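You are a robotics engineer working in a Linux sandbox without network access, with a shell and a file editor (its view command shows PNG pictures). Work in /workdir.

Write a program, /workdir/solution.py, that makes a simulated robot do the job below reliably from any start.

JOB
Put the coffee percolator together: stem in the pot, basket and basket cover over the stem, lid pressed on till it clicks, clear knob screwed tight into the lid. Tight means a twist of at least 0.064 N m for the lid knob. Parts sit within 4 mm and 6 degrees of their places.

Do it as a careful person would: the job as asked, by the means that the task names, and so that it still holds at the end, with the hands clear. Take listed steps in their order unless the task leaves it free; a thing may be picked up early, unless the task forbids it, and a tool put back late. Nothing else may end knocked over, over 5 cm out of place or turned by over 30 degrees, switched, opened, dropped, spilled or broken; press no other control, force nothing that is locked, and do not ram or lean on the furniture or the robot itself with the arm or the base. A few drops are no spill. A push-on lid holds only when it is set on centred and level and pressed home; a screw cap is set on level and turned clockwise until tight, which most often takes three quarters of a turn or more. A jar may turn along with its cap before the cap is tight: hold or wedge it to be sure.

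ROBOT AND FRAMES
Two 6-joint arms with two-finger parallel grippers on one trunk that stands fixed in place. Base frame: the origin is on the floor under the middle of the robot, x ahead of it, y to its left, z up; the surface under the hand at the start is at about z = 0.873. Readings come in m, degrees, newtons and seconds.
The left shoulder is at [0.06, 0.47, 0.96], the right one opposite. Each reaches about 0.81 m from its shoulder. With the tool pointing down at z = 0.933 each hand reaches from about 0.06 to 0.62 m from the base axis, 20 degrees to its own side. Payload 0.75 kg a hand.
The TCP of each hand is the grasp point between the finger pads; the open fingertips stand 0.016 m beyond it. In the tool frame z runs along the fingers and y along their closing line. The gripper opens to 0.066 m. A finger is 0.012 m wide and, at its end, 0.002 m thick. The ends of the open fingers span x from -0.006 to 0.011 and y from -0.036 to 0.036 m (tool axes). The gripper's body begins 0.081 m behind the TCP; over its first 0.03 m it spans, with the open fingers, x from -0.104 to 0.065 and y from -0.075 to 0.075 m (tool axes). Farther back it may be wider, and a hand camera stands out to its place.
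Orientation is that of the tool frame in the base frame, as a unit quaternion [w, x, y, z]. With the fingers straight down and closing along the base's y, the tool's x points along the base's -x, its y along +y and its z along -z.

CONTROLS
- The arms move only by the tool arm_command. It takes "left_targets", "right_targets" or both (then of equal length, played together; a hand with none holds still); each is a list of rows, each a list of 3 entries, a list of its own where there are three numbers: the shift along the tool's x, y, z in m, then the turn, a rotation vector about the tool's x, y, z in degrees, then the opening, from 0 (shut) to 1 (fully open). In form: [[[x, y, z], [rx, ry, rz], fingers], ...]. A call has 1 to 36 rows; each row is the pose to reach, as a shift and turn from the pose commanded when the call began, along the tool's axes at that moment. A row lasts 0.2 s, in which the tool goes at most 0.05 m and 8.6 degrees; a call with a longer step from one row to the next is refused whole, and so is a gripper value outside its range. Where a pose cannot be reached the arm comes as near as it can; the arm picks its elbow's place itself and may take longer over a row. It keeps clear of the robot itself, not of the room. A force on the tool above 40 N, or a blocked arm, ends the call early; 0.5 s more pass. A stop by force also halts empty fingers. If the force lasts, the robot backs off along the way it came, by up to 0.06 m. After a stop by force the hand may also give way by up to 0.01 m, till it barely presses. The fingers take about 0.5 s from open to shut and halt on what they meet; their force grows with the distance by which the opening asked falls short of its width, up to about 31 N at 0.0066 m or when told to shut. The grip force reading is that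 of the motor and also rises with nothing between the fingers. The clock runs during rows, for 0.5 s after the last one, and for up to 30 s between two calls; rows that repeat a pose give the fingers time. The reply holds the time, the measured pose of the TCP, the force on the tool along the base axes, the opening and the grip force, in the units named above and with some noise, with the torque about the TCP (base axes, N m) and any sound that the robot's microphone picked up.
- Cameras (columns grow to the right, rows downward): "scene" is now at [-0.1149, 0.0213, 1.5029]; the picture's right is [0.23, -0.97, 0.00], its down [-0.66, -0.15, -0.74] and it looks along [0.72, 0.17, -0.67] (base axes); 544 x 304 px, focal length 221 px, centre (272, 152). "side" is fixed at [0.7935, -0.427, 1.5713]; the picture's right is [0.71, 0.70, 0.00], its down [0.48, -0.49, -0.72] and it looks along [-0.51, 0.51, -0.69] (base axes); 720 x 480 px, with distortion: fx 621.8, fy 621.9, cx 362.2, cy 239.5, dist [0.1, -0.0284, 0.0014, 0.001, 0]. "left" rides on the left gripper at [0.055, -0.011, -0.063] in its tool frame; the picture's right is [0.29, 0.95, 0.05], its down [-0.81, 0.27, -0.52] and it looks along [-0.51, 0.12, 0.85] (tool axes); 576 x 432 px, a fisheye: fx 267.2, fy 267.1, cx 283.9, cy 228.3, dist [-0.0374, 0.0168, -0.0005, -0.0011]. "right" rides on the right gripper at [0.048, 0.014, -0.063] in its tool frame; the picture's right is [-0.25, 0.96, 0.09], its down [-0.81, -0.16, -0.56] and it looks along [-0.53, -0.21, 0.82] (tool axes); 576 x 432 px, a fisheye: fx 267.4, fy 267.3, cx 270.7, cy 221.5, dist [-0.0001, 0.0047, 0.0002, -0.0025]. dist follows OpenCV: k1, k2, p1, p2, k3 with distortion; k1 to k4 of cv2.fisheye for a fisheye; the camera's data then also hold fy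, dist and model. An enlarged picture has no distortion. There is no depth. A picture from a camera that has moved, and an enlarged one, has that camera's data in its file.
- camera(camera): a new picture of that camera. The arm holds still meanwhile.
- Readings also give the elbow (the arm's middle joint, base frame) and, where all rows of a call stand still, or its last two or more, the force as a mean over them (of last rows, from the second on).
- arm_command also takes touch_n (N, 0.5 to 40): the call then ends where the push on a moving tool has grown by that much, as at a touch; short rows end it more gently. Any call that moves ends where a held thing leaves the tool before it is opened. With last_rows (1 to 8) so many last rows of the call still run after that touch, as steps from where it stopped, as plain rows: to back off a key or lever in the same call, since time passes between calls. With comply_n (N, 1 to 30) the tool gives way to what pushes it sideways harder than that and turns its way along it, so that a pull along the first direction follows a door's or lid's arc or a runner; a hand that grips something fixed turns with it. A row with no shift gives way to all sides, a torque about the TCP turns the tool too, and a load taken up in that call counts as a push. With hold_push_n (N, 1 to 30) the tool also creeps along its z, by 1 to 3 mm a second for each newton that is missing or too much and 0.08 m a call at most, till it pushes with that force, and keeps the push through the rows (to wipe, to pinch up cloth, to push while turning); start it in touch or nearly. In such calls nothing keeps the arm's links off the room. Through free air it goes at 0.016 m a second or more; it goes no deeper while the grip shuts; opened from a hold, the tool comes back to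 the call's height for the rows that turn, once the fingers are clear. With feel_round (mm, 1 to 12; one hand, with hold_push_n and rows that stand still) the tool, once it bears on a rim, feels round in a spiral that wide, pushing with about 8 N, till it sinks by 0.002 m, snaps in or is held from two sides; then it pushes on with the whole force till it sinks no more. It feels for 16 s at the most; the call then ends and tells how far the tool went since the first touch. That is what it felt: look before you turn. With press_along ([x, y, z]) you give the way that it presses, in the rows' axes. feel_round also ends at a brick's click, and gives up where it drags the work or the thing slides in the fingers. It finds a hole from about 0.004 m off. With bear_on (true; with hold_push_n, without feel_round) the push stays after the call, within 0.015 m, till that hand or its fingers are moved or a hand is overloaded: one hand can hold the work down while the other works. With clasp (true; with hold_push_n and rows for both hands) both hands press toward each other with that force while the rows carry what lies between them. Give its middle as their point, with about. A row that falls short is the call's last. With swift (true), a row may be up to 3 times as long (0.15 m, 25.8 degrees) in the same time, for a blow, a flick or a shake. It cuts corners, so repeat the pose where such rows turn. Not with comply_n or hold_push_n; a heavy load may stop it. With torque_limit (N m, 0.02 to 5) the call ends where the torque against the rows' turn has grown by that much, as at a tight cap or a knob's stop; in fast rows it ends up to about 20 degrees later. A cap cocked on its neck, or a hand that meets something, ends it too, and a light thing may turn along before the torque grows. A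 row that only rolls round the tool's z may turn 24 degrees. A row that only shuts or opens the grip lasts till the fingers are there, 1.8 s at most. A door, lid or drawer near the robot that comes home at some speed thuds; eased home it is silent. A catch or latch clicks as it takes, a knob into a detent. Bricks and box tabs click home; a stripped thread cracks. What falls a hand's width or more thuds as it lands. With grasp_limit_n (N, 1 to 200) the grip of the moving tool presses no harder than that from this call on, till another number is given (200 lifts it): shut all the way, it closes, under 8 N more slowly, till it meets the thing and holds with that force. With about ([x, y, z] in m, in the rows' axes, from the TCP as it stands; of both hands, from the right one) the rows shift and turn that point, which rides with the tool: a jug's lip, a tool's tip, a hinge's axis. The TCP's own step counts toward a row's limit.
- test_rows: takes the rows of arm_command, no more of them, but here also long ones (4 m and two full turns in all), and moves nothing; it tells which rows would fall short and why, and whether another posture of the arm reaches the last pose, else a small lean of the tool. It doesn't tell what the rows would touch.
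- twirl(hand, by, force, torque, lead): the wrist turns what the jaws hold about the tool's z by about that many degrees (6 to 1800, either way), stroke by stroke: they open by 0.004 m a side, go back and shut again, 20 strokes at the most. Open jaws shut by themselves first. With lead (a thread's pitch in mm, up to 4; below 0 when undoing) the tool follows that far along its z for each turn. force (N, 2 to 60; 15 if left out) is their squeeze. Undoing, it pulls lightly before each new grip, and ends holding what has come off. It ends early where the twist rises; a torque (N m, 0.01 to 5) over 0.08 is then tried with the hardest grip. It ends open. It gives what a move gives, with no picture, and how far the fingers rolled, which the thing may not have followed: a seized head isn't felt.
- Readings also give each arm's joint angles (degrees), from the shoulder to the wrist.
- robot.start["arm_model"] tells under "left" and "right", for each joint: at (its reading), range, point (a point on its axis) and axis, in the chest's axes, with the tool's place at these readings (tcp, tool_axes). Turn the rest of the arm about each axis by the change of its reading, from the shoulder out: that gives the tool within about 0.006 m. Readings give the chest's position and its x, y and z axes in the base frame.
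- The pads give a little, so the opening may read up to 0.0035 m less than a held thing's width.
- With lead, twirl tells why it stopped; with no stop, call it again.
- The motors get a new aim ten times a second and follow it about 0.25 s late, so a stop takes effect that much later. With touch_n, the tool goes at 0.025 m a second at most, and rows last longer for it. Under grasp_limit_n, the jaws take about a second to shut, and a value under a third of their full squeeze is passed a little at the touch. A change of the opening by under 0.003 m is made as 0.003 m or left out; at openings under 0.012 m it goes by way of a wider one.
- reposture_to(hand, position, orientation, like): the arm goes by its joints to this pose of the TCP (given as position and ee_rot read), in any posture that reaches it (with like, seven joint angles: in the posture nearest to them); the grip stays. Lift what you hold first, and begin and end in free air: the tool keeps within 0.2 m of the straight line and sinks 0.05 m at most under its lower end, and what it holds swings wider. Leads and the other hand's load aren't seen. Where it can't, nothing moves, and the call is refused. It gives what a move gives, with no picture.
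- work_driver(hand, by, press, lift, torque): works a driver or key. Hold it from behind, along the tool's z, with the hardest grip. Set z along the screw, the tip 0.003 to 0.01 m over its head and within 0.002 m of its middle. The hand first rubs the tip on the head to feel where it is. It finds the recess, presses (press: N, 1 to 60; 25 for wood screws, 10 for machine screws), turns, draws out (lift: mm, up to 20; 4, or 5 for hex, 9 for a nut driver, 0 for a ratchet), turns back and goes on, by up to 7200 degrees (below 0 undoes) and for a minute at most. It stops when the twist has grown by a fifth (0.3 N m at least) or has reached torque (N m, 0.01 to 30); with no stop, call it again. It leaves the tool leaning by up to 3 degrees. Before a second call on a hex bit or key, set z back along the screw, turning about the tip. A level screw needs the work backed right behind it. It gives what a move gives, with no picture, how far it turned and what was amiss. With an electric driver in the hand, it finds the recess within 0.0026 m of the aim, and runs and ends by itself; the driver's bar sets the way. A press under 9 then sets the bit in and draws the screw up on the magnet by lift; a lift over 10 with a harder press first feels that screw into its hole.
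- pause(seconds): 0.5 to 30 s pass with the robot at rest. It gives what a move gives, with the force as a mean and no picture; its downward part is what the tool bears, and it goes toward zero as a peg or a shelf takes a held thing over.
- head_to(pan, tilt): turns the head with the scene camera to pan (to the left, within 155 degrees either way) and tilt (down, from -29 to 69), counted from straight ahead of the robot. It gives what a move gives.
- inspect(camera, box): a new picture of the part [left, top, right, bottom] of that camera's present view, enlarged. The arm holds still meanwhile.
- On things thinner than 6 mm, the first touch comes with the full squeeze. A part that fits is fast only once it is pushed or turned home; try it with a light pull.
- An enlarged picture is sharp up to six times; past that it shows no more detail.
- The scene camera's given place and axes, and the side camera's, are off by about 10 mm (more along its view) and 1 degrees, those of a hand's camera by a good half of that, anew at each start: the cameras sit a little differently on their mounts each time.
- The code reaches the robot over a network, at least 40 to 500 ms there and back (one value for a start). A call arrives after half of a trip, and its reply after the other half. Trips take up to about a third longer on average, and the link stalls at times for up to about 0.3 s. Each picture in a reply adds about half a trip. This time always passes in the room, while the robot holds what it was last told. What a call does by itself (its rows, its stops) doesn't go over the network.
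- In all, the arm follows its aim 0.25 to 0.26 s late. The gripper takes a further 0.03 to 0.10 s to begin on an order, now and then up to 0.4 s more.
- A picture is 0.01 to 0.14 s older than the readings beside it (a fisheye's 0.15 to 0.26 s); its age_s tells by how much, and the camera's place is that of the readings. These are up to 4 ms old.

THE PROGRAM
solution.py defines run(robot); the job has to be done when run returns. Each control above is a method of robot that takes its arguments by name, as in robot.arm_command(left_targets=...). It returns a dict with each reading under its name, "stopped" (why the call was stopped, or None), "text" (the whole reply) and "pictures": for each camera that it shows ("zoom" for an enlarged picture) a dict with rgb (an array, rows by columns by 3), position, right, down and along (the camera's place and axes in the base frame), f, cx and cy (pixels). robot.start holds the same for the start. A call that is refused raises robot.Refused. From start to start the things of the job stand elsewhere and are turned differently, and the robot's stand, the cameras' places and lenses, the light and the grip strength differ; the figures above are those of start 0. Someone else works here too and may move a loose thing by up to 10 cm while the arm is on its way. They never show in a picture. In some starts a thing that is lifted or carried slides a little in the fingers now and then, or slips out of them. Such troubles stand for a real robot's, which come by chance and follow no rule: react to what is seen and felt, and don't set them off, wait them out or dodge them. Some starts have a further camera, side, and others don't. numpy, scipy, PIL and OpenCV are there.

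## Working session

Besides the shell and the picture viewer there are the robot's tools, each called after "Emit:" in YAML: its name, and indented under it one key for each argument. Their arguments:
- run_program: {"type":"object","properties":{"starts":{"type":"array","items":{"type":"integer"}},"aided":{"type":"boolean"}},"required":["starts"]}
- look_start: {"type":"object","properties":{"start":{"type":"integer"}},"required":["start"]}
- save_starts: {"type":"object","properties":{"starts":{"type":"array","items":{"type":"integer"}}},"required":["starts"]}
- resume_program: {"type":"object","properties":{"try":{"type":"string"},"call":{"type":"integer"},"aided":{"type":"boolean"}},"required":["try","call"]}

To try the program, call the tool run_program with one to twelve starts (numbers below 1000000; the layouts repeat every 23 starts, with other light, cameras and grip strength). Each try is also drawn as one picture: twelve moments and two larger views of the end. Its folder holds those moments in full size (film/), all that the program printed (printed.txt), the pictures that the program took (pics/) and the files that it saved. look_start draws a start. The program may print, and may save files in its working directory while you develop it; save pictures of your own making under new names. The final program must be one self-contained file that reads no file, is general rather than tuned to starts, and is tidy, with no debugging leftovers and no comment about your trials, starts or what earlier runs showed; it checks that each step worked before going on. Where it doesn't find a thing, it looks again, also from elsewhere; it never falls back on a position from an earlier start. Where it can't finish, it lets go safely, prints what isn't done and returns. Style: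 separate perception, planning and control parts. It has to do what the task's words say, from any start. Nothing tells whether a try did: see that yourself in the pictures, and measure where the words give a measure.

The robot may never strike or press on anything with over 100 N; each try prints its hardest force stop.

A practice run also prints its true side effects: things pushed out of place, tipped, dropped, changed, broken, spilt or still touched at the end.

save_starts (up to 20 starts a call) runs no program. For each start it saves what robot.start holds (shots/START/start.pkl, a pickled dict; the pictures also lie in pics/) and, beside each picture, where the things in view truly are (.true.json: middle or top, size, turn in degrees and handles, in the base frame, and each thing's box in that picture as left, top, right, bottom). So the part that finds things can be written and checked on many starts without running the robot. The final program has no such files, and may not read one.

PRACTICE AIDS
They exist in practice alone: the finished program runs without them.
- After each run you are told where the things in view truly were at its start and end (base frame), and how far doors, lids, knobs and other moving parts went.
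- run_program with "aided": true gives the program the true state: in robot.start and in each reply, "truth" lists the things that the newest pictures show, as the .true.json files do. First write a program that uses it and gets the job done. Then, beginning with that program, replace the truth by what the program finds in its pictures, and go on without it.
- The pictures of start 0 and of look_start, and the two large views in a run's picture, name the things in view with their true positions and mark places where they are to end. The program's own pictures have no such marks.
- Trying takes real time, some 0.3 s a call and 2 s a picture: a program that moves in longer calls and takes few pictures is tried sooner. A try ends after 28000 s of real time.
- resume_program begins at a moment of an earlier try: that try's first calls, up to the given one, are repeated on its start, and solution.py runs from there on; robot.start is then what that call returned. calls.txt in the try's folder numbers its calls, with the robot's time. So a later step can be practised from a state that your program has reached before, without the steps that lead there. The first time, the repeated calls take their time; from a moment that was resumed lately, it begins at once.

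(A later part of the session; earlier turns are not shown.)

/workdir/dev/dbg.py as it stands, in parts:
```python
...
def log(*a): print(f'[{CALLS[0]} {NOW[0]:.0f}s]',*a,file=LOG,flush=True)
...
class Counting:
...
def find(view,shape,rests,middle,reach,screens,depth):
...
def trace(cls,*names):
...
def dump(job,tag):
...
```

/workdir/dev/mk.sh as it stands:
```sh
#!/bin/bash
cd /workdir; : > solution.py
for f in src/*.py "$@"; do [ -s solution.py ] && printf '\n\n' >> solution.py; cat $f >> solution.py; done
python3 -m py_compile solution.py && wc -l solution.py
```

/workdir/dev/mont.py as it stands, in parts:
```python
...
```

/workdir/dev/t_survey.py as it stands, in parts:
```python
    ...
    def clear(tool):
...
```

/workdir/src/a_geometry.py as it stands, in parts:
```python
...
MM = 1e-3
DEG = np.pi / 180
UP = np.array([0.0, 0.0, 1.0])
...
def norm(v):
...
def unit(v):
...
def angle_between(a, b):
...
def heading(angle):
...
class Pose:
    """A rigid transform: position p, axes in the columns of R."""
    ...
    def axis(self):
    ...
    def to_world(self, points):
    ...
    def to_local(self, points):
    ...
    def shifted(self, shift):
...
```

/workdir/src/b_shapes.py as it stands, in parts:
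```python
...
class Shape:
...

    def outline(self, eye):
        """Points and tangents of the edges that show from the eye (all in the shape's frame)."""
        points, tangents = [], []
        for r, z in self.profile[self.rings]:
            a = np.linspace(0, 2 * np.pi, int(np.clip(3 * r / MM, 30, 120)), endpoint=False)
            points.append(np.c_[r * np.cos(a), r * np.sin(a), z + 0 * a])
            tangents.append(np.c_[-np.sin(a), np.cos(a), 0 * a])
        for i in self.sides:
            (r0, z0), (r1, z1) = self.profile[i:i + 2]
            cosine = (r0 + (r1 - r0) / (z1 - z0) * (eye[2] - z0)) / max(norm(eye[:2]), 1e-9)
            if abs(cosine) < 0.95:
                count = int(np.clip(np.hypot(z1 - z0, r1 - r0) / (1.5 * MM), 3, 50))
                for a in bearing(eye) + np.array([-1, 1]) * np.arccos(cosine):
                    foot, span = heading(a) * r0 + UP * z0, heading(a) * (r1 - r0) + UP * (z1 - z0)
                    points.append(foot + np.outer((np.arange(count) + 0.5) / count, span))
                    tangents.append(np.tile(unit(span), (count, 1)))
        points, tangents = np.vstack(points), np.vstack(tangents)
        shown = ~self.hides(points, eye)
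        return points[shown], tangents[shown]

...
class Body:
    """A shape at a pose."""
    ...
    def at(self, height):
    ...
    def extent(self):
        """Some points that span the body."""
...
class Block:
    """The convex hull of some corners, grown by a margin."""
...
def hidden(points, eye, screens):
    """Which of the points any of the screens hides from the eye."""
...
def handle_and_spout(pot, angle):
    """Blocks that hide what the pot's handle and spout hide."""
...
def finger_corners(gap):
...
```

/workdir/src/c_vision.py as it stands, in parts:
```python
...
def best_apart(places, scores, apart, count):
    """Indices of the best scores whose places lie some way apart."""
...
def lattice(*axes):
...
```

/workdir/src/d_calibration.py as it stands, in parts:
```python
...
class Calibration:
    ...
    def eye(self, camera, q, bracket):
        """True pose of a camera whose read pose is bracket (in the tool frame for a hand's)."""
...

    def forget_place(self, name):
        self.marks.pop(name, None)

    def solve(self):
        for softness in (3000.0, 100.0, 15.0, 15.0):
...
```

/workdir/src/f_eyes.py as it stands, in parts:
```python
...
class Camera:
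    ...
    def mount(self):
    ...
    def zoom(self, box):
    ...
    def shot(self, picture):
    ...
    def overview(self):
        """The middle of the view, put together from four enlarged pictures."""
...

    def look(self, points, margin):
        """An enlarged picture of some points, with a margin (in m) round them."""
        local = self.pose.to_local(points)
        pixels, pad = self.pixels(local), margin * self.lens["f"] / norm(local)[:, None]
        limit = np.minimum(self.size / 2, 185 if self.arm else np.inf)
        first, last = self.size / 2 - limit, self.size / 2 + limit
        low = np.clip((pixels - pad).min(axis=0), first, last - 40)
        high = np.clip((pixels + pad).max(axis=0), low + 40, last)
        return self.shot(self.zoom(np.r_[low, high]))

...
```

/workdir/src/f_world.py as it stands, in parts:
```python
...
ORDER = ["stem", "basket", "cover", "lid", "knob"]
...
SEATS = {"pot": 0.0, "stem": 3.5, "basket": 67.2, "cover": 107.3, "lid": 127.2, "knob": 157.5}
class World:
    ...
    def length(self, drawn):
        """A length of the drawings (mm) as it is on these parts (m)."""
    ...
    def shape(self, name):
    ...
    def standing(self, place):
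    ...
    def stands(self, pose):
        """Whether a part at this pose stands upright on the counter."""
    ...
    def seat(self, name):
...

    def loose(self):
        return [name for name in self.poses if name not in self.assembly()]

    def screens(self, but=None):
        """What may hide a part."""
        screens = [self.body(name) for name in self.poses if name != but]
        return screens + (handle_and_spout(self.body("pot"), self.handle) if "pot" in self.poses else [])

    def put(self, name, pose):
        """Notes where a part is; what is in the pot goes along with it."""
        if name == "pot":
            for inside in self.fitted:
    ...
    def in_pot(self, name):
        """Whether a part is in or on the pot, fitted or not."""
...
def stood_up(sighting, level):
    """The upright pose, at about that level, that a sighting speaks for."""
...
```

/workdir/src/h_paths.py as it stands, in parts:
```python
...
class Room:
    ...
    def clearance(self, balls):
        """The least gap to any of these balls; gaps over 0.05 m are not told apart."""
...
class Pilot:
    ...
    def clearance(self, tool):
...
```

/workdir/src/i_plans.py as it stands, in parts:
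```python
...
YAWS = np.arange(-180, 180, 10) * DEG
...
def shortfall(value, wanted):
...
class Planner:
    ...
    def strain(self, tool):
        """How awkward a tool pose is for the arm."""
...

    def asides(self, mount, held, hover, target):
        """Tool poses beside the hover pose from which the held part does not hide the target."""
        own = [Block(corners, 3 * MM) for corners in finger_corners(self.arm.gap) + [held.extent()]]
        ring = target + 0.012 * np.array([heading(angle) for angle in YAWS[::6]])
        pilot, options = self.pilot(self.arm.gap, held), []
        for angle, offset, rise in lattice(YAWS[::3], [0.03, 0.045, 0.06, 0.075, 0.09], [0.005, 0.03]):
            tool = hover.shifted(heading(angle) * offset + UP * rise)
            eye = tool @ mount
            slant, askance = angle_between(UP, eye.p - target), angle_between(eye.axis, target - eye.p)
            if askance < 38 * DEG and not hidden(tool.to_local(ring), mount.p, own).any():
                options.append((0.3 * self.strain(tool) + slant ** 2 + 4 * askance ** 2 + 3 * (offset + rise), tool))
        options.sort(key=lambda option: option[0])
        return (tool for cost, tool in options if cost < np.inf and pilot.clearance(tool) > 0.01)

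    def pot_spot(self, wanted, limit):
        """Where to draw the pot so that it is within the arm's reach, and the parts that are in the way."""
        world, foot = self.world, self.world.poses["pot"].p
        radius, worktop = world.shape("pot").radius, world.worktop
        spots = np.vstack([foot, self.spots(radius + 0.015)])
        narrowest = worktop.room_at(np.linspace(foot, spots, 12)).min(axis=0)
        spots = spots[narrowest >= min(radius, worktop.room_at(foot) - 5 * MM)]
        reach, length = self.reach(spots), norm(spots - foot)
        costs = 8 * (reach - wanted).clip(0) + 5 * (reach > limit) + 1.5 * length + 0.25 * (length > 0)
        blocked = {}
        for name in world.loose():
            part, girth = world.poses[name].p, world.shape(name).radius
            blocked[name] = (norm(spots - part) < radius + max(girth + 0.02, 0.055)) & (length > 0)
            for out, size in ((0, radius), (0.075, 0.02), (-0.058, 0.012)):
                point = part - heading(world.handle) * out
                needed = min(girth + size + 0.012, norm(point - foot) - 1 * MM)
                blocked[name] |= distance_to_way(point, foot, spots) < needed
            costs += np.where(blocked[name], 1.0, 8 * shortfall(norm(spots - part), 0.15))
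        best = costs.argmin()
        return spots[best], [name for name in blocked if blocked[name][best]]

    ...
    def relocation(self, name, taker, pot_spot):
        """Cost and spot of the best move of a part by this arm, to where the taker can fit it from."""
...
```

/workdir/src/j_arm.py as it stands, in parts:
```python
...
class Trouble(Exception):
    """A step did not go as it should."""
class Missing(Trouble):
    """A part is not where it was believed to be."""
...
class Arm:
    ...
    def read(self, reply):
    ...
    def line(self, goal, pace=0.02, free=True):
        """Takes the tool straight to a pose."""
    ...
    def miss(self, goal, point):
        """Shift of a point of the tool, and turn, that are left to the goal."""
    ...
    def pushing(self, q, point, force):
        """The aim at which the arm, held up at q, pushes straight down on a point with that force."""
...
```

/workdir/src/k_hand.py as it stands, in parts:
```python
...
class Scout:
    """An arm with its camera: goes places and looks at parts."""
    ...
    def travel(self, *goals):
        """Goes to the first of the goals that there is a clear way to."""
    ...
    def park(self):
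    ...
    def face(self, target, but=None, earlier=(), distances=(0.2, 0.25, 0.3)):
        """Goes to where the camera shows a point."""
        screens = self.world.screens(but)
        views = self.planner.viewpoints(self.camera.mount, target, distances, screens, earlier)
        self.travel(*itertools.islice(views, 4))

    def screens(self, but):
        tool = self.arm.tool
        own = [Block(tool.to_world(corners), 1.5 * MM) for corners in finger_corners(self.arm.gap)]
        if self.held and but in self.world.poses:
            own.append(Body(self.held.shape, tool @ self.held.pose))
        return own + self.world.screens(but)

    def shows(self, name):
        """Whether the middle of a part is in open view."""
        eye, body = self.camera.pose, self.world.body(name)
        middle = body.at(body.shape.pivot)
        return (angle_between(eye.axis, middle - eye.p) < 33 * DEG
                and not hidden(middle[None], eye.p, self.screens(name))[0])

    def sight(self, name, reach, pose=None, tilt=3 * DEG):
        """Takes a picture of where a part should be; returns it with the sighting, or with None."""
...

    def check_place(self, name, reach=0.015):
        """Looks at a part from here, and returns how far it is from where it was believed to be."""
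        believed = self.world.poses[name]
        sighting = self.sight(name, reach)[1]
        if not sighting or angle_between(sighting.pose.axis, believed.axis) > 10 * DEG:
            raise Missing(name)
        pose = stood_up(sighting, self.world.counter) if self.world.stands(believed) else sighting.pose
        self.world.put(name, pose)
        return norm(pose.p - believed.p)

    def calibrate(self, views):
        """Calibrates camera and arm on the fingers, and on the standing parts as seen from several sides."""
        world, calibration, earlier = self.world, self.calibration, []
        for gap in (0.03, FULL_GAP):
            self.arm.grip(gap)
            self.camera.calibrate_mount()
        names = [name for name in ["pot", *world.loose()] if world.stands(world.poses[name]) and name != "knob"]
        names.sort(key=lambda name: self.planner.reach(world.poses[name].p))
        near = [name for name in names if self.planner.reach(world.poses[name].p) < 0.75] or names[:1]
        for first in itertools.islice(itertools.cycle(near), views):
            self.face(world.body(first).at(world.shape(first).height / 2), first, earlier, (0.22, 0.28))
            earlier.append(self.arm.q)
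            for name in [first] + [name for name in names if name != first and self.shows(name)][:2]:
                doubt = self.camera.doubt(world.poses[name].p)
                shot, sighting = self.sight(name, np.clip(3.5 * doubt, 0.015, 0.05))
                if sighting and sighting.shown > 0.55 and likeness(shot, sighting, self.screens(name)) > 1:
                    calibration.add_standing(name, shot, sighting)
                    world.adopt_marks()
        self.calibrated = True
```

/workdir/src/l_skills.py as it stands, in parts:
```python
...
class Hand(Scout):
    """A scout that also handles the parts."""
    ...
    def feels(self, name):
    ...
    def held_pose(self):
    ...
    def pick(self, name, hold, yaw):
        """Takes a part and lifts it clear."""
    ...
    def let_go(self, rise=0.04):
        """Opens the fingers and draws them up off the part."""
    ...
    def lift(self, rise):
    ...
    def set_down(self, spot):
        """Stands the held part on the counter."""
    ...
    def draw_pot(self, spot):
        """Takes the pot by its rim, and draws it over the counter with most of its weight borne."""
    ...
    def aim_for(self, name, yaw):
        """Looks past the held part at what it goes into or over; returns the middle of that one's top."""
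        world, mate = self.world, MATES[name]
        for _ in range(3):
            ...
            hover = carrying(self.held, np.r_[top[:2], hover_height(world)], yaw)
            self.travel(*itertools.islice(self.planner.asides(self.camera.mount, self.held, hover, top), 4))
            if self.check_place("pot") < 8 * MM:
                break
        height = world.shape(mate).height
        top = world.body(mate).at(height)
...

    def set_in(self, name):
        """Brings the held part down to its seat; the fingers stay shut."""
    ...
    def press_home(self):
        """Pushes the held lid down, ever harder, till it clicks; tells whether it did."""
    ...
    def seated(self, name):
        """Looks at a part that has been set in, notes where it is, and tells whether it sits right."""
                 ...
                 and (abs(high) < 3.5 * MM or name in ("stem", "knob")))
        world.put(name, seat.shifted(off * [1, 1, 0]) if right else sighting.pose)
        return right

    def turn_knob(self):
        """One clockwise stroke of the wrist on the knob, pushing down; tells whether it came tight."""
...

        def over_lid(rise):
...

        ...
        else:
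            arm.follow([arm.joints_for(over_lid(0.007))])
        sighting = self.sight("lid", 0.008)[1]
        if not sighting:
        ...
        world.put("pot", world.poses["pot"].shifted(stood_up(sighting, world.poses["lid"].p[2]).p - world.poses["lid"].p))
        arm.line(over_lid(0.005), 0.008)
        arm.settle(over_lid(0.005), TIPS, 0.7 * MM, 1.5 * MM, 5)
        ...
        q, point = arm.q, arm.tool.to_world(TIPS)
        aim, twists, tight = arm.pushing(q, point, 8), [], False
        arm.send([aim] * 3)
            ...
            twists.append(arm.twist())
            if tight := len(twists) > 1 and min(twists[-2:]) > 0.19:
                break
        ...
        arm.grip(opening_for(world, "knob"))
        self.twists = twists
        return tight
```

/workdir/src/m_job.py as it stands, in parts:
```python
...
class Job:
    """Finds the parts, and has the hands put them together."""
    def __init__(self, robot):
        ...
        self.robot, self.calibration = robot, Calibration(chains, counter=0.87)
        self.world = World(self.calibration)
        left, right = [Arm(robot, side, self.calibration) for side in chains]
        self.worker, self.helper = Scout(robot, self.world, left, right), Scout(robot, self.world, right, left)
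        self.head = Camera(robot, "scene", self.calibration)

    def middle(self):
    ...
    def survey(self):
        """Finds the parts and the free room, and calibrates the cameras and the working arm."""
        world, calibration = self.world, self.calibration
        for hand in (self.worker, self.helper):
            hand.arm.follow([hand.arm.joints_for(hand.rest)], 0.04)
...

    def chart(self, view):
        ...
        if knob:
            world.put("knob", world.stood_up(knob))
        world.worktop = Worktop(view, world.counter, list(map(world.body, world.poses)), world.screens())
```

```bash
cd /workdir && python3 - <<'E'
s=open('src/f_world.py').read()
s=s.replace('''    def loose(self):''','''    def landmark(self, name):
        """The part by which to find that one, and how high it sits: a lid hides most of its pot."""
        return ("lid", self.length(SEATS["lid"])) if name == "pot" and "lid" in self.fitted else (name, 0.0)

    def loose(self):''')
s=s.replace('''        screens = [self.body(name) for name in self.poses if name != but]
        return screens + (handle_and_spout(self.body("pot"), self.handle) if "pot" in self.poses else [])''','''        screens = [self.body(name) for name in self.poses if name != but]
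        return screens + handle_and_spout(self.body("pot"), self.handle)

    def neighbours(self, name):
        """What may hide a part that has been moved."""
        return list(map(self.body, self.loose())) if name == "pot" else self.screens(name)''')
open('src/f_world.py','w').write(s)

s=open('src/k_hand.py').read()
old=s[s.index("    def screens(self, but):"):s.index("    def shows(")]
s=s.replace(old,'''    def own_screens(self, but=None):
        """What of the hand and its load may hide a part."""
        tool = self.arm.tool
        fingers = [Block(tool.to_world(corners), 1.5 * MM) for corners in finger_corners(self.arm.gap)]
        return fingers + ([Body(self.held.shape, tool @ self.held.pose)] if self.load not in (None, but) else [])

    def screens(self, but):
        return self.own_screens(but) + self.world.screens(but)

''')
old=s[s.index("    def check_place("):s.index("    def calibrate(")]
s=s.replace(old,'''    def check_place(self, name, reach=0.015):
        """Looks at a part from here, and returns how far it is from where it was believed to be."""
        world, believed = self.world, self.world.poses[name]
        landmark, height = world.landmark(name)
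        sighting = self.sight(landmark, reach)[1]
        if not sighting or angle_between(sighting.pose.axis, believed.axis) > 10 * DEG:
            raise Missing(name)
        pose = stood_up(sighting, world.counter + height) if world.stands(believed) else sighting.pose
        world.put(name, pose.shifted(-UP * height))
        return norm(world.poses[name].p - believed.p)

''')
s=s.replace("screens = self.world.screens(but)\n        views","screens = self.world.neighbours(but)\n        views")
open('src/k_hand.py','w').write(s)

s=open('src/l_skills.py').read()
s=s.replace('''        self.check_place("pot")
        seat, shape''','''        if name != "lid":
            self.check_place("pot")
        seat, shape''')
s=s.replace('''        world.put(name, seat.shifted(off * [1, 1, 0]) if right else sighting.pose)
''','''        world.put(name, seat.shifted(off * [1, 1, 0] * (name != "lid")) if right else sighting.pose)
''')
old=s[s.index('        sighting = self.sight("lid", 0.008)[1]'):s.index("        arm.line(over_lid(0.005), 0.008)")]
s=s.replace(old,'        self.check_place("pot", 0.01)\n')
s=s.replace("def turn_knob(self):","def turn_knob(self, twists):").replace("aim, twists, tight = arm.pushing(q, point, 8), [], False","aim, tight = arm.pushing(q, point, 9), False")
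s=s.replace("if tight := len(twists) > 1 and min(twists[-2:]) > 0.19:","if tight := min(twists[-2:]) > np.percentile(twists, 40) + 0.1:").replace("        self.twists = twists\n","")
open('src/l_skills.py','w').write(s)

s=open('src/f_eyes.py').read()
s=s.replace('''    def look(self''','''    def wide(self):
        """The widest picture that is of use."""
        return self.shot(self.zoom(np.tile(self.size // 2, 2) + [-180, -196, 180, 164]))

    def look(self''')
open('src/f_eyes.py','w').write(s)

s=open('src/m_job.py').read()
s=s.replace("Scout(robot, self.world, left, right), Scout(robot, self.world, right, left)","Hand(robot, self.world, left, right), Hand(robot, self.world, right, left)\n        self.hands = [self.worker, self.helper]")
s=s.replace('''self.calibration)

    def middle''','''self.calibration)
        self.missing, self.decoys, self.twists = set(), [], []
        self.upset = self.tight = False

    def middle''').replace("for hand in (self.worker, self.helper):","for hand in self.hands:").replace("world.stood_up(knob)","stood_up(knob, world.counter)")
s+='''
    def search_views(self, name):
        """Views in which to look for a part: near where it was, from the head, then from above the counter."""
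        world, counter = self.world, self.middle()
        if name in world.poses:
            body = world.body(name)
            hand = self.nearest_hand(body.pose.p)
            if not hand.load:
                hand.face(body.at(body.shape.height / 2), name, [hand.arm.q], (0.24, 0.3))
            yield hand.camera.wide(), hand.own_screens(), world.standing(body.pose.p).p, 0.15
        for hand in self.hands:
            hand.park()
        yield self.head.overview(), [], counter, 0.45
        for spot in self.worker.planner.search_spots(self.head.pose.p):
            hand = self.nearest_hand(spot)
            if not hand.load:
                hand.face(spot, name, distances=(0.24, 0.3))
                yield hand.camera.wide(), hand.own_screens(), spot, 0.15

    def nearest_hand(self, point):
        """The hand that is to look at a point; the other one gets out of its way."""
        far = self.worker.planner.reach(point) > 0.72 > self.helper.planner.reach(point)
        return self.ready(self.helper if far else self.worker)

    def ready(self, hand):
        for other in self.hands:
            if other is not hand:
                other.park()
        if not hand.calibrated:
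            hand.calibrate(4)
        return hand

    def seek(self, name):
        world = self.world
        landmark, height = world.landmark(name)
        for view, screens, middle, reach in self.search_views(name):
            screens = screens + world.neighbours(name)
            sighting = find(view, world.shape(landmark), [Pose(UP * height)], middle, reach, screens, 0.02)
            if sighting:
                world.put(name, stood_up(sighting, world.counter + height).shifted(-UP * height))
                self.missing.discard(name)
                return
        raise Trouble(f"the {name} cannot be found")

    def relocate(self, name, pot_spot):
        """Moves a part to where the working hand gets at it, off the pot's way; tells whether it could."""
        plans = [(*hand.planner.relocation(name, self.worker.planner, pot_spot), hand) for hand in self.hands]
        cost, spot, hand = min(plans, key=lambda plan: plan[0] + (not plan[2].calibrated))
        if cost < np.inf:
            grip = self.ready(hand).planner.grip(name, spot)[1]
            if not grip:
                raise Trouble(f"there is no way to move the {name}")
            hand.pick(name, *grip)
            hand.set_down(spot)
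        return cost < np.inf

    def bring_pot(self, name):
        """One step toward having the pot near enough to fit that part; tells whether it made one."""
        planner, foot = self.worker.planner, self.world.poses["pot"].p
        wanted, limit = (0.45, 0.485) if name in ("lid", "knob") else (0.53, 0.6)
        if planner.reach(foot) < limit + 0.01:
            return False
        spot, blockers = planner.pot_spot(wanted, limit)
        if blockers:
            return any(self.relocate(blocker, spot) for blocker in blockers)
        if norm(spot - foot) > 0.01:
            self.ready(self.worker).draw_pot(spot)
        return norm(spot - foot) > 0.01

    def fit(self, name):
        """One step toward having that part in its seat."""
        world, hand = self.world, self.worker
        if hand.load != name:
            if not world.in_pot(name) and self.bring_pot(name):
                return
            cost, grip = hand.planner.grip(name)
            if cost > 4 and self.relocate(name, world.poses["pot"].p):
                return
            if not grip:
                raise Trouble(f"there is no way to take the {name}")
            self.ready(hand).pick(name, *grip)
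        hand.set_in(name)
        fast = name != "lid" or hand.press_home()
        hand.let_go(0.06)
        if not (hand.seated(name) and fast):
            raise Trouble(f"the {name} is not home")
        world.fitted.append(name)

    def recover(self):
        """After a trouble: notes what a hand has lost, and frees the hands."""
        for hand in self.hands:
            if hand.load and (hand.load == "pot" or not hand.feels(hand.load)):
                self.missing.add(hand.load)
                self.world.put(hand.load, self.world.standing(hand.held_pose().p))
                hand.load = hand.held = None
            if not hand.load and norm(hand.arm.tool.p - hand.rest.p) > 0.04:
                hand.arm.grip(max(hand.arm.opening, hand.arm.gap + 0.012))
                hand.lift(0.04)
        self.upset = False

    def step(self):
        """Does the next thing that the state of the work calls for."""
        world = self.world
        name = next((name for name in ORDER if name not in world.fitted), None)
        if self.upset:
            self.recover()
        elif self.missing:
            self.seek("pot" if "pot" in self.missing else min(self.missing))
        elif name and name not in world.poses and self.worker.load != name:
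            self.seek(name)
        elif name:
            self.fit(name)
        else:
            self.tight = self.worker.turn_knob(self.twists)

    def assemble(self):
        self.survey()
        troubles = 0
        for _ in range(80):
            try:
                self.step()
            except Trouble as trouble:
                troubles, self.upset = troubles + 1, True
                if isinstance(trouble, Missing):
                    self.missing.add(trouble.name)
                if troubles > 6:
                    raise
            if self.tight:
                return


def run(robot):
    job = Job(robot)
    try:
        job.assemble()
    except Trouble as trouble:
        print("Not done:", trouble)
    job.worker.lift(0.04)
    job.worker.park()
'''
open('src/m_job.py','w').write(s)
s=open('src/i_plans.py').read()
s=s.replace('''    def pot_spot(''','''    def search_spots(self, eye):
        """Places from above which to search the counter; first those hidden from the eye."""
        spots = self.spots(0.02)
        reach = np.minimum(self.reach(spots), norm((spots - self.other.chain.shoulder)[:, :2]))
        spots = spots[reach < 0.72]
        unseen = hidden(spots, eye, self.world.screens())
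        apart = norm(spots - self.world.poses["pot"].p)
        return spots[best_apart(spots, np.where(apart > 0.1, unseen - abs(apart - 0.14), -np.inf), 0.15, 8)]

    def pot_spot(''')
open('src/i_plans.py','w').write(s)
s=open('src/k_hand.py').read()
s=s.replace("        self.calibrated = True\n","        calibration.marks.clear()\n        self.calibrated = True\n")
open('src/k_hand.py','w').write(s)
s=open('src/d_calibration.py').read()
s=s.replace('''    def forget_place(self, name):
        self.marks.pop(name, None)

''','')
open('src/d_calibration.py','w').write(s)
E
cat > dev/t_full.py <<'E'
trace(Scout,'calibrate','face'); trace(Job,'survey','seek','relocate','recover')
trace(Hand,'take','set_down','draw_pot','set_in','let_go','seated','turn_knob','press_home')
def after(cls,n,fn):
    f=getattr(cls,n)
    def g(s,*a,**k):
        r=f(s,*a,**k); fn(s,r,*a); return r
    setattr(cls,n,g)
def pit(h): return round(np.arctan2(h.pose.axis[0],-h.pose.axis[2])/DEG)
after(Arm,'settle',lambda s,r,*a:log('  settle',r/MM))
after(Hand,'take',lambda s,r,n,h,y:log('  took gap %.1f pitch %d'%(s.arm.gap/MM,pit(h)),'q',s.arm.q/DEG))
after(Hand,'lower',lambda s,r,e,d:log('  lower',r,'miss',s.arm.miss(e.shifted(-UP*d),s.held.pose.p)[:3]/MM,'depth %.1f'%(d/MM),'q',s.arm.q/DEG))
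after(Hand,'aim_for',lambda s,r,n,y:log('  aim',(r-s.world.poses['pot'].p)/MM,'potz %.1f'%((s.world.poses['pot'].p[2]-s.world.counter)/MM)))
after(Hand,'turn_knob',lambda s,r,t:log('  twists',r,len(t),[round(x*100) for x in t[-16:]]))
after(Hand,'seated',lambda s,r,n:log('  seated',n,r))
after(Job,'survey',lambda s,r:dump(s,'survey'))
_step=Job.step
def step(s):
    if not any(h.load for h in s.hands) and not s.upset: dump(s,'c%03d'%CALLS[0])
    try: _step(s)
    except Trouble as e:
        if not getattr(e,'seen',0): log('TROUBLE',e)
        raise
Job.step=step
_run=run
def run(robot):
    _run(Counting(robot)); log('END')
E
dev/mk.sh dev/dbg.py dev/t_full.py
```

```text
2126 solution.py
```

Emit:
run_program:
  starts: [18]

```text
start 18: the program ran to its end; ended at 240 s after 122 calls; force stops 0; side effects: perc lid is still touched; picture: runs/025_start18/film.png
truly, at the start (base frame, m): percolator pot middle [0.497, 0.078, 0.926], turned -74.0 degrees; percolator stem middle [0.342, 0.259, 0.93], turned 69.0 degrees; percolator basket middle [0.441, 0.278, 0.882], turned -16.0 degrees; basket cover middle [0.373, 0.153, 0.869], turned -92.0 degrees; percolator lid middle [0.461, -0.08, 0.876], turned -111.0 degrees; lid knob middle [0.341, 0.037, 0.874], turned 86.0 degrees; dial middle [0.626, 0.249, 0.908], turned to 0.0 degrees (shut 0.0, open 355.0); kitchen timer middle [0.626, 0.249, 0.877], turned -50.0 degrees; tea bag middle [0.592, -0.162, 0.863]; tea bag middle [0.589, -0.227, 0.863]; utensil drawer middle [0.453, 0.011, 0.73], slid to 0.0 (shut 0.0, open 0.36)
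truly, at the end (base frame, m): percolator pot middle [0.405, 0.17, 0.926], turned -75.0 degrees; percolator stem middle [0.403, 0.181, 0.933], turned 70.0 degrees; percolator basket middle [0.403, 0.181, 0.947], turned -132.0 degrees; basket cover middle [0.403, 0.18, 0.975], turned -118.0 degrees; percolator lid middle [0.283, 0.394, 1.126], turned -111.0 degrees; lid knob middle [0.341, 0.037, 0.874], turned 86.0 degrees; enamel mug middle [0.62, -0.321, 0.901], turned 152.0 degrees; enamel mug middle [0.633, -0.472, 0.901], turned -130.0 degrees; dial middle [0.626, 0.249, 0.908], turned to 0.0 degrees (shut 0.0, open 355.0)
truly, parts that move: dial turns from 0 (shut) to 355 (open) degrees: 0 at the start, 0 to 0 on the way, 0 at the end; utensil drawer slides from 0 (shut) to 360 (open) mm: 0 at the start, 0 to 0 on the way, 0 at the end; spray bottle trigger turns from 0 (shut) to 20 (open) degrees: -0 at the start, -0 to -0 on the way, -0 at the end
Not done: the left arm has no clear way
```

```bash
cd /workdir && sed -n '/TAKE/,$p' runs/025*/log.txt | cut -c1-150
```

```text
[30 67s] TAKE left stem 2.0943951023931953
[32 75s]   v14 stem sc 0.83 sh 0.75 lk 1.50 r15 d [-0.  -0.1  0.1] tilt [-0.1  0.2]
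[33 77s]   settle [0.6 1.5 0.1]
[34 79s]   settle [-0.9 -0.4 -0.1]
[36 82s]   took gap 6.1 pitch 40 q [ 23.2 -19.1 133.   38.   38.4 117. ]
[38 84s]   v15 stem sc 0.55 sh 0.29 lk 0.00 r8 d [1.1 0.8 1.6] tilt [0. 0.]
[38 84s] SET_IN left stem
[40 89s]   v16 pot sc 0.86 sh 0.59 lk 1.45 r15 d [-0.5 -0.3  0.2] tilt [-0.   0.5]
[40 89s]   aim [  0.    0.  131.2] potz 0.1
[42 92s]   v17 stem sc 0.85 sh 0.29 lk 0.00 r8 d [-0.3 -0.3 -1.2] tilt [0.1 0.2]
[44 98s]   settle [-0.1 -0.9  0.2]
[45 99s]   settle [-0.3 -0.1  0. ]
[46 100s]   lower True miss [-1.2  1.1 -0.7] depth 127.8 q [ 35.7  20.6  83.9  23.9  40.7 140.5]
[46 100s] LET_GO left 0.06
[48 105s] SEATED left stem
[49 105s]   v18 pot sc 0.89 sh 0.51 lk 1.40 r15 d [ 0.1 -0.  -0.3] tilt [-0.3  0.2]
[50 105s]   v19 stem sc 0.78 sh 0.57 lk 1.36 r8 d [ 1.2 -1.6  0.9] tilt [-0.2  0.1]
[50 105s]   seated stem True
[50 105s] TAKE left basket 1.3962634015954636
[52 112s]   v20 basket sc 0.91 sh 0.99 lk 1.56 r15 d [-0.8  1.5 -1.1] tilt [-0.   0.1]
[53 114s]   settle [ 0.  -0.1 -1. ]
[55 117s]   settle [ 0.2 -0.8  0.9]
[57 120s]   took gap 11.9 pitch -30 q [ 38.8  27.6  86.4 -25.9  82.7 123.9]
[59 122s]   v21 basket sc 0.90 sh 0.68 lk 1.56 r8 d [-0.3 -0.3  0.4] tilt [0.3 0.1]
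[59 122s] SET_IN left basket
[61 129s]   v22 pot sc 0.83 sh 0.55 lk 1.39 r15 d [ 0.4 -0.1  1.1] tilt [0.  0.1]
[62 129s]   v23 stem sc 0.87 sh 0.44 lk 1.38 r5 d [-0.7  0.9  1.4] tilt [-0.1  0.1]
[62 129s]   aim [  0.2  -0.8 143. ] potz 0.7
[64 133s]   v24 basket sc 0.90 sh 0.67 lk 1.55 r8 d [0.2 0.4 0. ] tilt [-0.5 -0.1]
[68 140s]   settle [-0.2  0.3 -0.8]
[69 142s]   settle [-0.  -0.3  0.7]
[71 147s]   lower True miss [-0.5 -0.   1.7] depth 63.7 q [43.5 25.7 73.9 -8.2 51.4 15. ]
[71 147s] LET_GO left 0.06
[73 152s] SEATED left basket
[74 152s]   v25 pot sc 0.88 sh 0.65 lk 1.50 r15 d [-0.   0.3 -0.2] tilt [ 0.1 -0.1]
[75 152s]   v26 basket sc 0.90 sh 0.87 lk 1.56 r8 d [ 0.3 -1.1  0.4] tilt [-0.1  0. ]
[75 152s]   seated basket True
[75 152s] TAKE left cover 0.0
[77 158s]   v27 cover sc 0.75 sh 1.00 lk 1.35 r15 d [ 0.2  0.6 -0.6] tilt [-0. -0.]
[78 160s]   settle [-0.1  0.7 -0.5]
[79 161s]   settle [-0.6 -0.5 -0.4]
[81 164s]   took gap 14.0 pitch -30 q [ 56.4  15.  110.3 -37.   43.8  78.8]
[83 166s]   v28 cover sc 0.69 sh 0.77 lk 1.25 r8 d [ 1.3  1.  -1.1] tilt [-0.6 -0.9]
[83 166s] SET_IN left cover
[85 170s]   v29 pot sc 0.87 sh 0.52 lk 1.40 r15 d [0.1 0.3 0.4] tilt [-0.   0.1]
[86 170s]   v30 stem sc 0.84 sh 0.24 lk 0.00 r5 d [-1.7  1.7  1.6] tilt [ 0.1 -0. ]
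[86 170s]   aim [  0.4  -1.2 142.5] potz 0.6
[88 174s]   v31 cover sc 0.72 sh 0.77 lk 1.24 r8 d [-1.2  0.2  1.1] tilt [0.1 0.3]
[89 176s]   settle [-0.6  0.3 -0. ]
[93 182s]   settle [ 0.4 -0.4 -0.3]
[95 186s]   lower True miss [-1.2  0.2 -0.1] depth 38.2 q [ 45.5  26.7  69.9 -14.4  57.1  28.4]
[95 186s] LET_GO left 0.06
[97 192s] SEATED left cover
[98 192s]   v32 pot sc 0.87 sh 0.68 lk 1.48 r15 d [-0.2 -0.1 -0.3] tilt [ 0. -0.]
[99 192s]   v33 cover sc 0.86 sh 0.81 lk 1.49 r8 d [ 1.  -1.4  0.4] tilt [-0.1  0. ]
[99 192s]   seated cover True
[99 192s] DRAW_POT left [404.  180.  860.7]
[99 192s] TAKE left pot -0.3490658503988659
[101 195s]   v34 pot sc 0.92 sh 0.39 lk 1.37 r15 d [-0.2  0.  -0.1] tilt [-0.1  0. ]
[102 197s]   settle [ 0.  -0.  -0.9]
[103 199s]   settle [-0.4 -0.3 -0.3]
[105 202s]   took gap 3.2 pitch -20 q [39.  28.7 63.6 -6.6 68.8 18. ]
[108 209s] LET_GO left
[111 214s]   v35 pot sc 0.89 sh 0.46 lk 1.39 r20 d [0.2 1.  0.4] tilt [-0.2 -0. ]
[111 214s] TAKE left lid -0.8726646259971648
[113 221s]   v36 lid sc 0.89 sh 0.86 lk 1.54 r15 d [-0.1  0.4 -2.1] tilt [-0.2  0.1]
[114 223s]   settle [ 0.2 -0.1 -0.8]
[115 224s]   settle [ 0.1 -0.  -0.9]
[117 227s]   took gap 34.6 pitch -40 q [54.7 45.5 59.4 -5.  35.4  5.7]
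[119 229s]   v37 lid sc 0.82 sh 0.90 lk 1.46 r8 d [ 0.7 -0.7  1.2] tilt [-0.1 -0.4]
[119 229s] SET_IN left lid
[119 229s] TROUBLE the left arm has no clear way
[119 229s] RECOVER 
[119 229s] SET_IN left lid
[119 229s] TROUBLE the left arm has no clear way
[119 229s] RECOVER 
[119 229s] SET_IN left lid
[119 229s] TROUBLE the left arm has no clear way
[119 229s] RECOVER 
[119 229s] SET_IN left lid
[119 229s] TROUBLE the left arm has no clear way
[119 229s] RECOVER 
[119 229s] SET_IN left lid
[119 229s] TROUBLE the left arm has no clear way
[119 229s] RECOVER 
[119 229s] SET_IN left lid
[119 229s] TROUBLE the left arm has no clear way
[119 229s] RECOVER 
[119 229s] SET_IN left lid
[119 229s] TROUBLE the left arm has no clear way
[122 240s] END
```

```bash
cd /workdir && python3 - <<'E'
s=open('src/i_plans.py').read()
old=s[s.index("    def asides("):s.index("    def search_spots(")]
s=s.replace(old,'''    def asides(self, mount, held, hover, marks):
        """Tool poses beside the hover pose; first those from which hand and load hide the fewest marks."""
        own = [Block(corners, 3 * MM) for corners in finger_corners(self.arm.gap) + [held.extent()]]
        pilot, options = self.pilot(self.arm.gap, held), []
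        for angle, offset, rise in lattice(YAWS[::3], np.arange(0.03, 0.13, 0.015), [0.005, 0.03, 0.06]):
            tool = hover.shifted(heading(angle) * offset + UP * rise)
            eye = tool @ mount
            seen = unit(marks - eye.p) @ eye.axis > np.cos(40 * DEG)
            seen &= ~hidden(tool.to_local(marks), mount.p, own)
            cost = angle_between(UP, eye.p - marks.mean(axis=0)) ** 2 + 4 * (offset + rise)
            options.append((cost + 0.3 * self.strain(tool) + 5 * shortfall(seen.mean(), 1), tool))
        options.sort(key=lambda option: option[0])
        return (tool for cost, tool in options if cost < np.inf and pilot.clearance(tool) > 0.01)

''')
open('src/i_plans.py','w').write(s)
s=open('src/l_skills.py').read()
s=s.replace('''            self.travel(*itertools.islice(self.planner.asides(self.camera.mount, self.held, hover, top), 4))''','''            marks = np.vstack([world.body(part).crown() for part in ("pot", mate)])
            self.travel(*itertools.islice(self.planner.asides(self.camera.mount, self.held, hover, marks), 4))''')
open('src/l_skills.py','w').write(s)
s=open('src/b_shapes.py').read()
s=s.replace('''    def outline(self, eye):
        points, tangents = self.shape.outline''','''    def crown(self):
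        """Some points round the top of the body."""
        points = self.extent()
        return points[np.argsort(points @ self.pose.axis)[-24:]]

    def outline(self, eye):
        points, tangents = self.shape.outline''')
open('src/b_shapes.py','w').write(s)
E
cat > dev/brief.sh <<'E'
#!/bin/bash
# short digest of runs
for d in /workdir/runs/$1*; do echo "== $(basename $d) $(tail -1 $d/log.txt | cut -c1-60) $(tail -1 $d/printed.txt 2>/dev/null| cut -c1-100)"; grep -E "TROUBLE|!!|SEEK|RELOCATE|False|twists True" $d/log.txt | grep -v "twists False" | cut -c1-130 | uniq -f2 | head -${2:-14}; done
E
chmod +x dev/brief.sh; dev/mk.sh dev/dbg.py dev/t_full.py
```

```text
2132 solution.py
```

Emit:
run_program:
  starts: [18,10,0]

```text
start 18: the program ran to its end; ended at 417 s after 240 calls; force stops 0; side effects: none; picture: runs/026_start18/film.png
truly, at the start (base frame, m): percolator pot middle [0.497, 0.078, 0.926], turned -74.0 degrees; percolator stem middle [0.342, 0.259, 0.93], turned 69.0 degrees; percolator basket middle [0.441, 0.278, 0.882], turned -16.0 degrees; basket cover middle [0.373, 0.153, 0.869], turned -92.0 degrees; percolator lid middle [0.461, -0.08, 0.876], turned -111.0 degrees; lid knob middle [0.341, 0.037, 0.874], turned 86.0 degrees; dial middle [0.626, 0.249, 0.908], turned to 0.0 degrees (shut 0.0, open 355.0); kitchen timer middle [0.626, 0.249, 0.877], turned -50.0 degrees; tea bag middle [0.592, -0.162, 0.863]; tea bag middle [0.589, -0.227, 0.863]; utensil drawer middle [0.453, 0.011, 0.73], slid to 0.0 (shut 0.0, open 0.36)
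truly, at the end (base frame, m): percolator pot middle [0.4, 0.172, 0.926], turned -99.0 degrees; percolator stem middle [0.402, 0.184, 0.933], turned 44.0 degrees; percolator basket middle [0.402, 0.184, 0.947], turned -154.0 degrees; basket cover middle [0.402, 0.184, 0.975], turned -141.0 degrees; percolator lid middle [0.402, 0.184, 1.0], turned -111.0 degrees; lid knob middle [0.402, 0.184, 1.024], turned 178.0 degrees; enamel mug middle [0.62, -0.321, 0.901], turned 152.0 degrees; enamel mug middle [0.633, -0.472, 0.901], turned -130.0 degrees; dial middle [0.626, 0.249, 0.908], turned to 0.0 degrees (shut 0.0, open 355.0)
truly, parts that move: dial turns from 0 (shut) to 355 (open) degrees: 0 at the start, 0 to 0 on the way, 0 at the end; utensil drawer slides from 0 (shut) to 360 (open) mm: 0 at the start, 0 to 0 on the way, 0 at the end; spray bottle trigger turns from 0 (shut) to 20 (open) degrees: -0 at the start, -0 to -0 on the way, -0 at the end

start 10: the program ran to its end; ended at 414 s after 199 calls; force stops 0; side effects: none; picture: runs/026_start10/film.png
truly, at the start (base frame, m): percolator pot middle [0.52, 0.052, 0.931], turned -31.0 degrees; percolator stem middle [0.325, 0.275, 0.935], turned 2.0 degrees; percolator basket middle [0.44, 0.271, 0.884], turned -62.0 degrees; basket cover middle [0.374, 0.006, 0.871], turned -66.0 degrees; percolator lid middle [0.474, -0.185, 0.878], turned 52.0 degrees; lid knob middle [0.403, 0.348, 0.876], turned 129.0 degrees; dial middle [0.585, 0.278, 0.909], turned to 0.0 degrees (shut 0.0, open 355.0); kitchen timer middle [0.585, 0.278, 0.879], turned -78.0 degrees; tea bag middle [0.606, -0.093, 0.865]; tea bag middle [0.613, -0.158, 0.865]
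truly, at the end (base frame, m): percolator pot middle [0.41, 0.164, 0.931], turned -29.0 degrees; percolator stem middle [0.399, 0.17, 0.939], turned -77.0 degrees; percolator basket middle [0.399, 0.171, 0.954], turned 160.0 degrees; basket cover middle [0.399, 0.17, 0.983], turned -74.0 degrees; percolator lid middle [0.336, 0.043, 0.878], turned 122.0 degrees; lid knob middle [0.403, 0.348, 0.876], turned 129.0 degrees; utensil drawer middle [0.444, 0.058, 0.732], slid to 0.0 (shut 0.0, open 0.36); tea bag middle [0.606, -0.093, 0.865]; dial middle [0.585, 0.278, 0.909], turned to 0.0 degrees (shut 0.0, open 355.0); kitchen timer middle [0.585, 0.278, 0.879], turned -78.0 degrees; tea bag middle [0.613, -0.158, 0.865]; cereal bowl middle [0.737, 0.163, 0.893], turned -108.0 degrees; side plate middle [0.758, -0.035, 0.872], turned -89.0 degrees
truly, parts that move: dial turns from 0 (shut) to 355 (open) degrees: 0 at the start, 0 to 0 on the way, 0 at the end; utensil drawer slides from 0 (shut) to 360 (open) mm: 0 at the start, 0 to 0 on the way, 0 at the end
Not done: there is no way to take the lid

start 0: the program ran to its end; ended at 445 s after 207 calls; force stops 0; side effects: none; picture: runs/026_start0/film.png
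truly, at the start (base frame, m): percolator pot middle [0.541, 0.065, 0.941], turned -45.0 degrees; percolator stem middle [0.358, 0.275, 0.945], turned -163.0 degrees; percolator basket middle [0.449, -0.141, 0.896], turned 26.0 degrees; basket cover middle [0.395, 0.148, 0.883], turned -98.0 degrees; percolator lid middle [0.489, 0.288, 0.89], turned -48.0 degrees; lid knob middle [0.339, 0.007, 0.888], turned 55.0 degrees; tea bag middle [0.582, -0.167, 0.877]; tea strainer middle [0.342, -0.152, 0.735], turned -86.0 degrees; tea bag middle [0.572, -0.231, 0.877]; wooden spoon middle [0.343, 0.15, 0.72], turned -94.0 degrees; dial middle [0.667, 0.213, 0.921], turned to 0.0 degrees (shut 0.0, open 355.0); utensil drawer middle [0.419, 0.024, 0.744], slid to 0.0425 (shut 0.0, open 0.36); kitchen timer middle [0.667, 0.213, 0.891], turned -82.0 degrees
truly, at the end (base frame, m): percolator pot middle [0.544, 0.143, 0.941], turned -44.0 degrees; percolator stem middle [0.535, 0.151, 0.949], turned 177.0 degrees; percolator basket middle [0.412, 0.036, 0.896], turned -48.0 degrees; basket cover middle [0.395, 0.148, 0.883], turned -98.0 degrees; percolator lid middle [0.489, 0.288, 0.89], turned -48.0 degrees; lid knob middle [0.339, 0.007, 0.888], turned 55.0 degrees; utensil drawer middle [0.419, 0.024, 0.744], slid to 0.0425 (shut 0.0, open 0.36); wooden spoon middle [0.343, 0.15, 0.72], turned -94.0 degrees; tea bag middle [0.582, -0.167, 0.877]; dial middle [0.667, 0.213, 0.921], turned to 0.0 degrees (shut 0.0, open 355.0); tea strainer middle [0.342, -0.152, 0.735], turned -86.0 degrees; tea bag middle [0.572, -0.231, 0.877]; kitchen timer middle [0.667, 0.213, 0.891], turned -82.0 degrees; cereal bowl middle [0.749, 0.018, 0.909], turned -66.0 degrees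; salt shaker middle [0.729, 0.152, 0.917], turned -93.0 degrees; side plate middle [0.716, -0.176, 0.883], turned -130.0 degrees
truly, parts that move: dial turns from 0 (shut) to 355 (open) degrees: 0 at the start, 0 to 0 on the way, 0 at the end; utensil drawer slides from 0 (shut) to 360 (open) mm: 42.5 at the start, 42.5 to 42.5 on the way, 42.5 at the end
Not done: there is no way to take the basket
```

```bash
cd /workdir && dev/brief.sh 026
```

```text
== 026_start0 [207 444s] END Not done: there is no way to take the basket
[72 155s] RELOCATE  basket [532.2 149.6 874.6]
[102 230s] TROUBLE there is no way to take the basket
[104 237s] RELOCATE  basket [532.2 149.6 874.6]
[104 237s] TROUBLE there is no way to take the basket
[106 244s] RELOCATE  basket [532.2 149.6 874.6]
[138 301s] TROUBLE there is no way to take the basket
[140 308s] RELOCATE  basket [532.2 149.6 874.6]
[140 308s] TROUBLE there is no way to take the basket
[142 314s] RELOCATE  basket [532.2 149.6 874.6]
[174 372s] TROUBLE there is no way to take the basket
[176 378s] RELOCATE  basket [532.2 149.6 874.6]
[176 378s] TROUBLE there is no way to take the basket
[178 385s] RELOCATE  basket [532.2 149.6 874.6]
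[206 439s] TROUBLE there is no way to take the basket
== 026_start10 [199 414s] END Not done: there is no way to take the lid
[130 244s] RELOCATE  lid [392.6 171.2 861.7]
[154 308s] TROUBLE the fingers have not got hold of the lid
[156 312s] RELOCATE  lid [395.8 170.4 861.5]
[158 316s] TROUBLE the lid is not where it was expected
[160 320s] SEEK  lid
[162 323s] RELOCATE  lid [395.8 170.4 861.5]
[176 350s] TROUBLE there is no way to take the lid
[178 358s] RELOCATE  lid [395.8 170.4 861.5]
[178 358s] TROUBLE there is no way to take the lid
[180 366s] RELOCATE  lid [395.8 170.4 861.5]
[180 366s] TROUBLE there is no way to take the lid
[182 373s] RELOCATE  lid [395.8 170.4 861.5]
[196 401s] TROUBLE there is no way to take the lid
[198 408s] RELOCATE  lid [395.8 170.4 861.5]
== 026_start18 [240 417s] END 
[146 268s] !! snap None
[238 408s]   twists True 32 [8, 9, 8, 9, 8, 9, 7, 9, 11, 9, 4, 8, 11, 17, 21, 25]
```

```bash
cd /workdir && sed -n '/130 244s. RELOC/,/162 323s/p' runs/026_start10/log.txt | cut -c1-130; echo; sed -n '/SET_IN left lid/,$p' runs/026_start18/log.txt | cut -c1-130
```

```text
[130 244s] RELOCATE  lid [392.6 171.2 861.7]
[131 251s] CALIBRATE right 4
[133 253s]   fingers 0.95
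[135 256s]   fingers 0.97
[135 256s] FACE right [ 472.2 -183.6  878.4] lid
[137 260s]   v35 lid sc 0.84 sh 1.00 lk 1.44 r50 d [4.5 2.3 1.1] tilt [-0.5 -0.5]
[137 260s] FACE right [392.6 171.2 931.3] pot
[139 267s]   v36 pot sc 0.78 sh 0.89 lk 1.25 r37 d [ 4.6 -0.3 -1.2] tilt [ 0.3 -0.1]
[139 267s] FACE right [ 472.8 -183.4  878.5] lid
[141 273s]   v37 lid sc 0.83 sh 1.00 lk 1.48 r27 d [-0.7  0.2  0.7] tilt [-0.  -0.2]
[141 273s] FACE right [396.  170.6 931.1] pot
[145 292s]   v38 pot sc 0.79 sh 0.86 lk 1.26 r36 d [-0.4 -0.2 -0.1] tilt [-0.1 -0.1]
[145 292s] TAKE right lid -3.141592653589793
[147 298s]   v39 lid sc 0.88 sh 0.93 lk 1.55 r15 d [-0.5 -1.4 -0.4] tilt [0.1 0. ]
[148 300s]   settle [-0.1 -0.1 -0.7]
[152 305s]   settle [ 0.5 -0.2  1. ]
[154 308s] TROUBLE the fingers have not got hold of the lid
[154 308s] RECOVER 
[156 312s] RELOCATE  lid [395.8 170.4 861.5]
[156 312s] TAKE right lid -3.141592653589793
[158 316s]   v40 lid sc 0.18 sh 0.94 lk 0.24 r15 d [-1.5 -7.   4.8] tilt [ 0.4 -0.3]
[158 316s] TROUBLE the lid is not where it was expected
[158 316s] RECOVER 
[160 320s] SEEK  lid
[160 320s] FACE right [ 470.6 -185.2  878.3] lid
[162 323s]   v41 find lid right rests 1 lk 1.34 [ 499.1 -197.1  862.1] 1.00

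[130 238s] SET_IN left lid
[133 247s]   v38 pot sc 0.94 sh 0.48 lk 1.46 r15 d [-0.2  0.2  0.2] tilt [-0.  0.]
[133 247s]   aim [  0.    0.  131.3] potz 0.7
[135 250s]   v39 lid sc 0.85 sh 0.92 lk 1.48 r8 d [-0.1 -0.1 -1. ] tilt [-0.  -0.2]
[139 257s]   settle [0.3 0.6 0.9]
[142 261s]   settle [ 0.  -0.5  1.2]
[143 263s]   lower True miss [-1.   0.7 -1.1] depth 7.5 q [ 47.8  -4.7 111.2 -27.9  39.3  41.8]
[143 263s] PRESS_HOME left
[146 268s] !! snap None
[147 269s] LET_GO left 0.06
[149 273s] SEATED left lid
[150 273s]   v40 lid sc 0.87 sh 0.80 lk 1.55 r8 d [-0.8  0.4  0.6] tilt [-0.3  0.2]
[150 273s]   seated lid True
[150 273s] TAKE left knob -0.17453292519943295
[152 279s]   v41 knob sc 0.67 sh 1.00 lk 1.62 r15 d [ 0.2  0.7 -1.1] tilt [-0.2 -0.1]
[153 281s]   settle [-1.   0.   0.7]
[158 288s]   settle [ 0.3 -0.3 -0.4]
[160 291s]   took gap 28.4 pitch 0 q [56.5 36.6 68.8  0.6 74.3 44.1]
[162 292s]   v42 knob sc 0.52 sh 0.84 lk 0.25 r8 d [ 0.2  0.3 -0.5] tilt [-0.3 -0.5]
[162 292s] SET_IN left knob
[164 298s]   v43 lid sc 0.91 sh 0.89 lk 1.61 r15 d [-1.   1.2 -0.4] tilt [-0.1 -0. ]
[165 298s]   v44 lid sc 0.90 sh 0.87 lk 1.59 r5 d [-0.  -0.   0.1] tilt [-0.2  0. ]
[165 298s]   aim [ -0.1  -0.  156.1] potz 0.2
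[167 301s]   v45 knob sc 0.55 sh 0.86 lk 0.02 r8 d [-0.6 -0.5  0.5] tilt [0.1 1.1]
[171 307s]   settle [ 0.3 -0.3 -0.1]
[178 317s]   settle [1.1 0.1 2.6]
[179 318s]   lower True miss [ 0.2  0.1 -1.5] depth 2.8 q [39.7 17.6 70.   0.1 92.  37.4]
[179 318s] LET_GO left 0.06
[181 321s] SEATED left knob
[182 321s]   v46 lid sc 0.88 sh 0.97 lk 1.51 r15 d [ 0.   0.5 -0. ] tilt [-0.2 -0.1]
[183 321s]   v47 knob sc 0.57 sh 1.00 lk 0.03 r8 d [0.2 0.  0.3] tilt [ 0. -0.]
[183 321s]   seated knob True
[183 321s] TURN_KNOB left
[185 327s]   v48 lid sc 0.81 sh 0.96 lk 1.43 r10 d [-0.4  0.2 -0.1] tilt [0.1 0.1]
[186 330s]   settle [-0.3 -0.4  0. ]
[207 356s]   twists False 16 [7, 8, 4, 8, 5, 10, 8, 7, 5, 7, 12, 5, 7, 7, 9, 8]
[207 356s] TURN_KNOB left
[211 376s]   v49 lid sc 0.77 sh 0.92 lk 1.34 r10 d [-0.3  0.1 -0. ] tilt [ 0.1 -0. ]
[217 382s]   settle [-0.1  0.3  0.3]
[238 408s]   twists True 32 [8, 9, 8, 9, 8, 9, 7, 9, 11, 9, 4, 8, 11, 17, 21, 25]
[240 417s] END
```

```bash
cd /workdir && sed -n '147,155p' runs/026_start10/calls.txt | cut -c1-200; python3 dev/mont.py 3 420 runs/026_start18/v04{2,5,7}_knob.jpg runs/026_start10/v039_lid.jpg runs/026_start10/v040_lid.jpg runs/026_start18/v017_stem.jpg
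```

```text
147 297.9 s inspect
148 299.8 s arm_command
149 301.5 s arm_command
150 302.5 s arm_command
151 303.6 s arm_command
152 305.4 s arm_command
153 307.1 s arm_command
154 308.4 s arm_command
155 309.9 s arm_command
```

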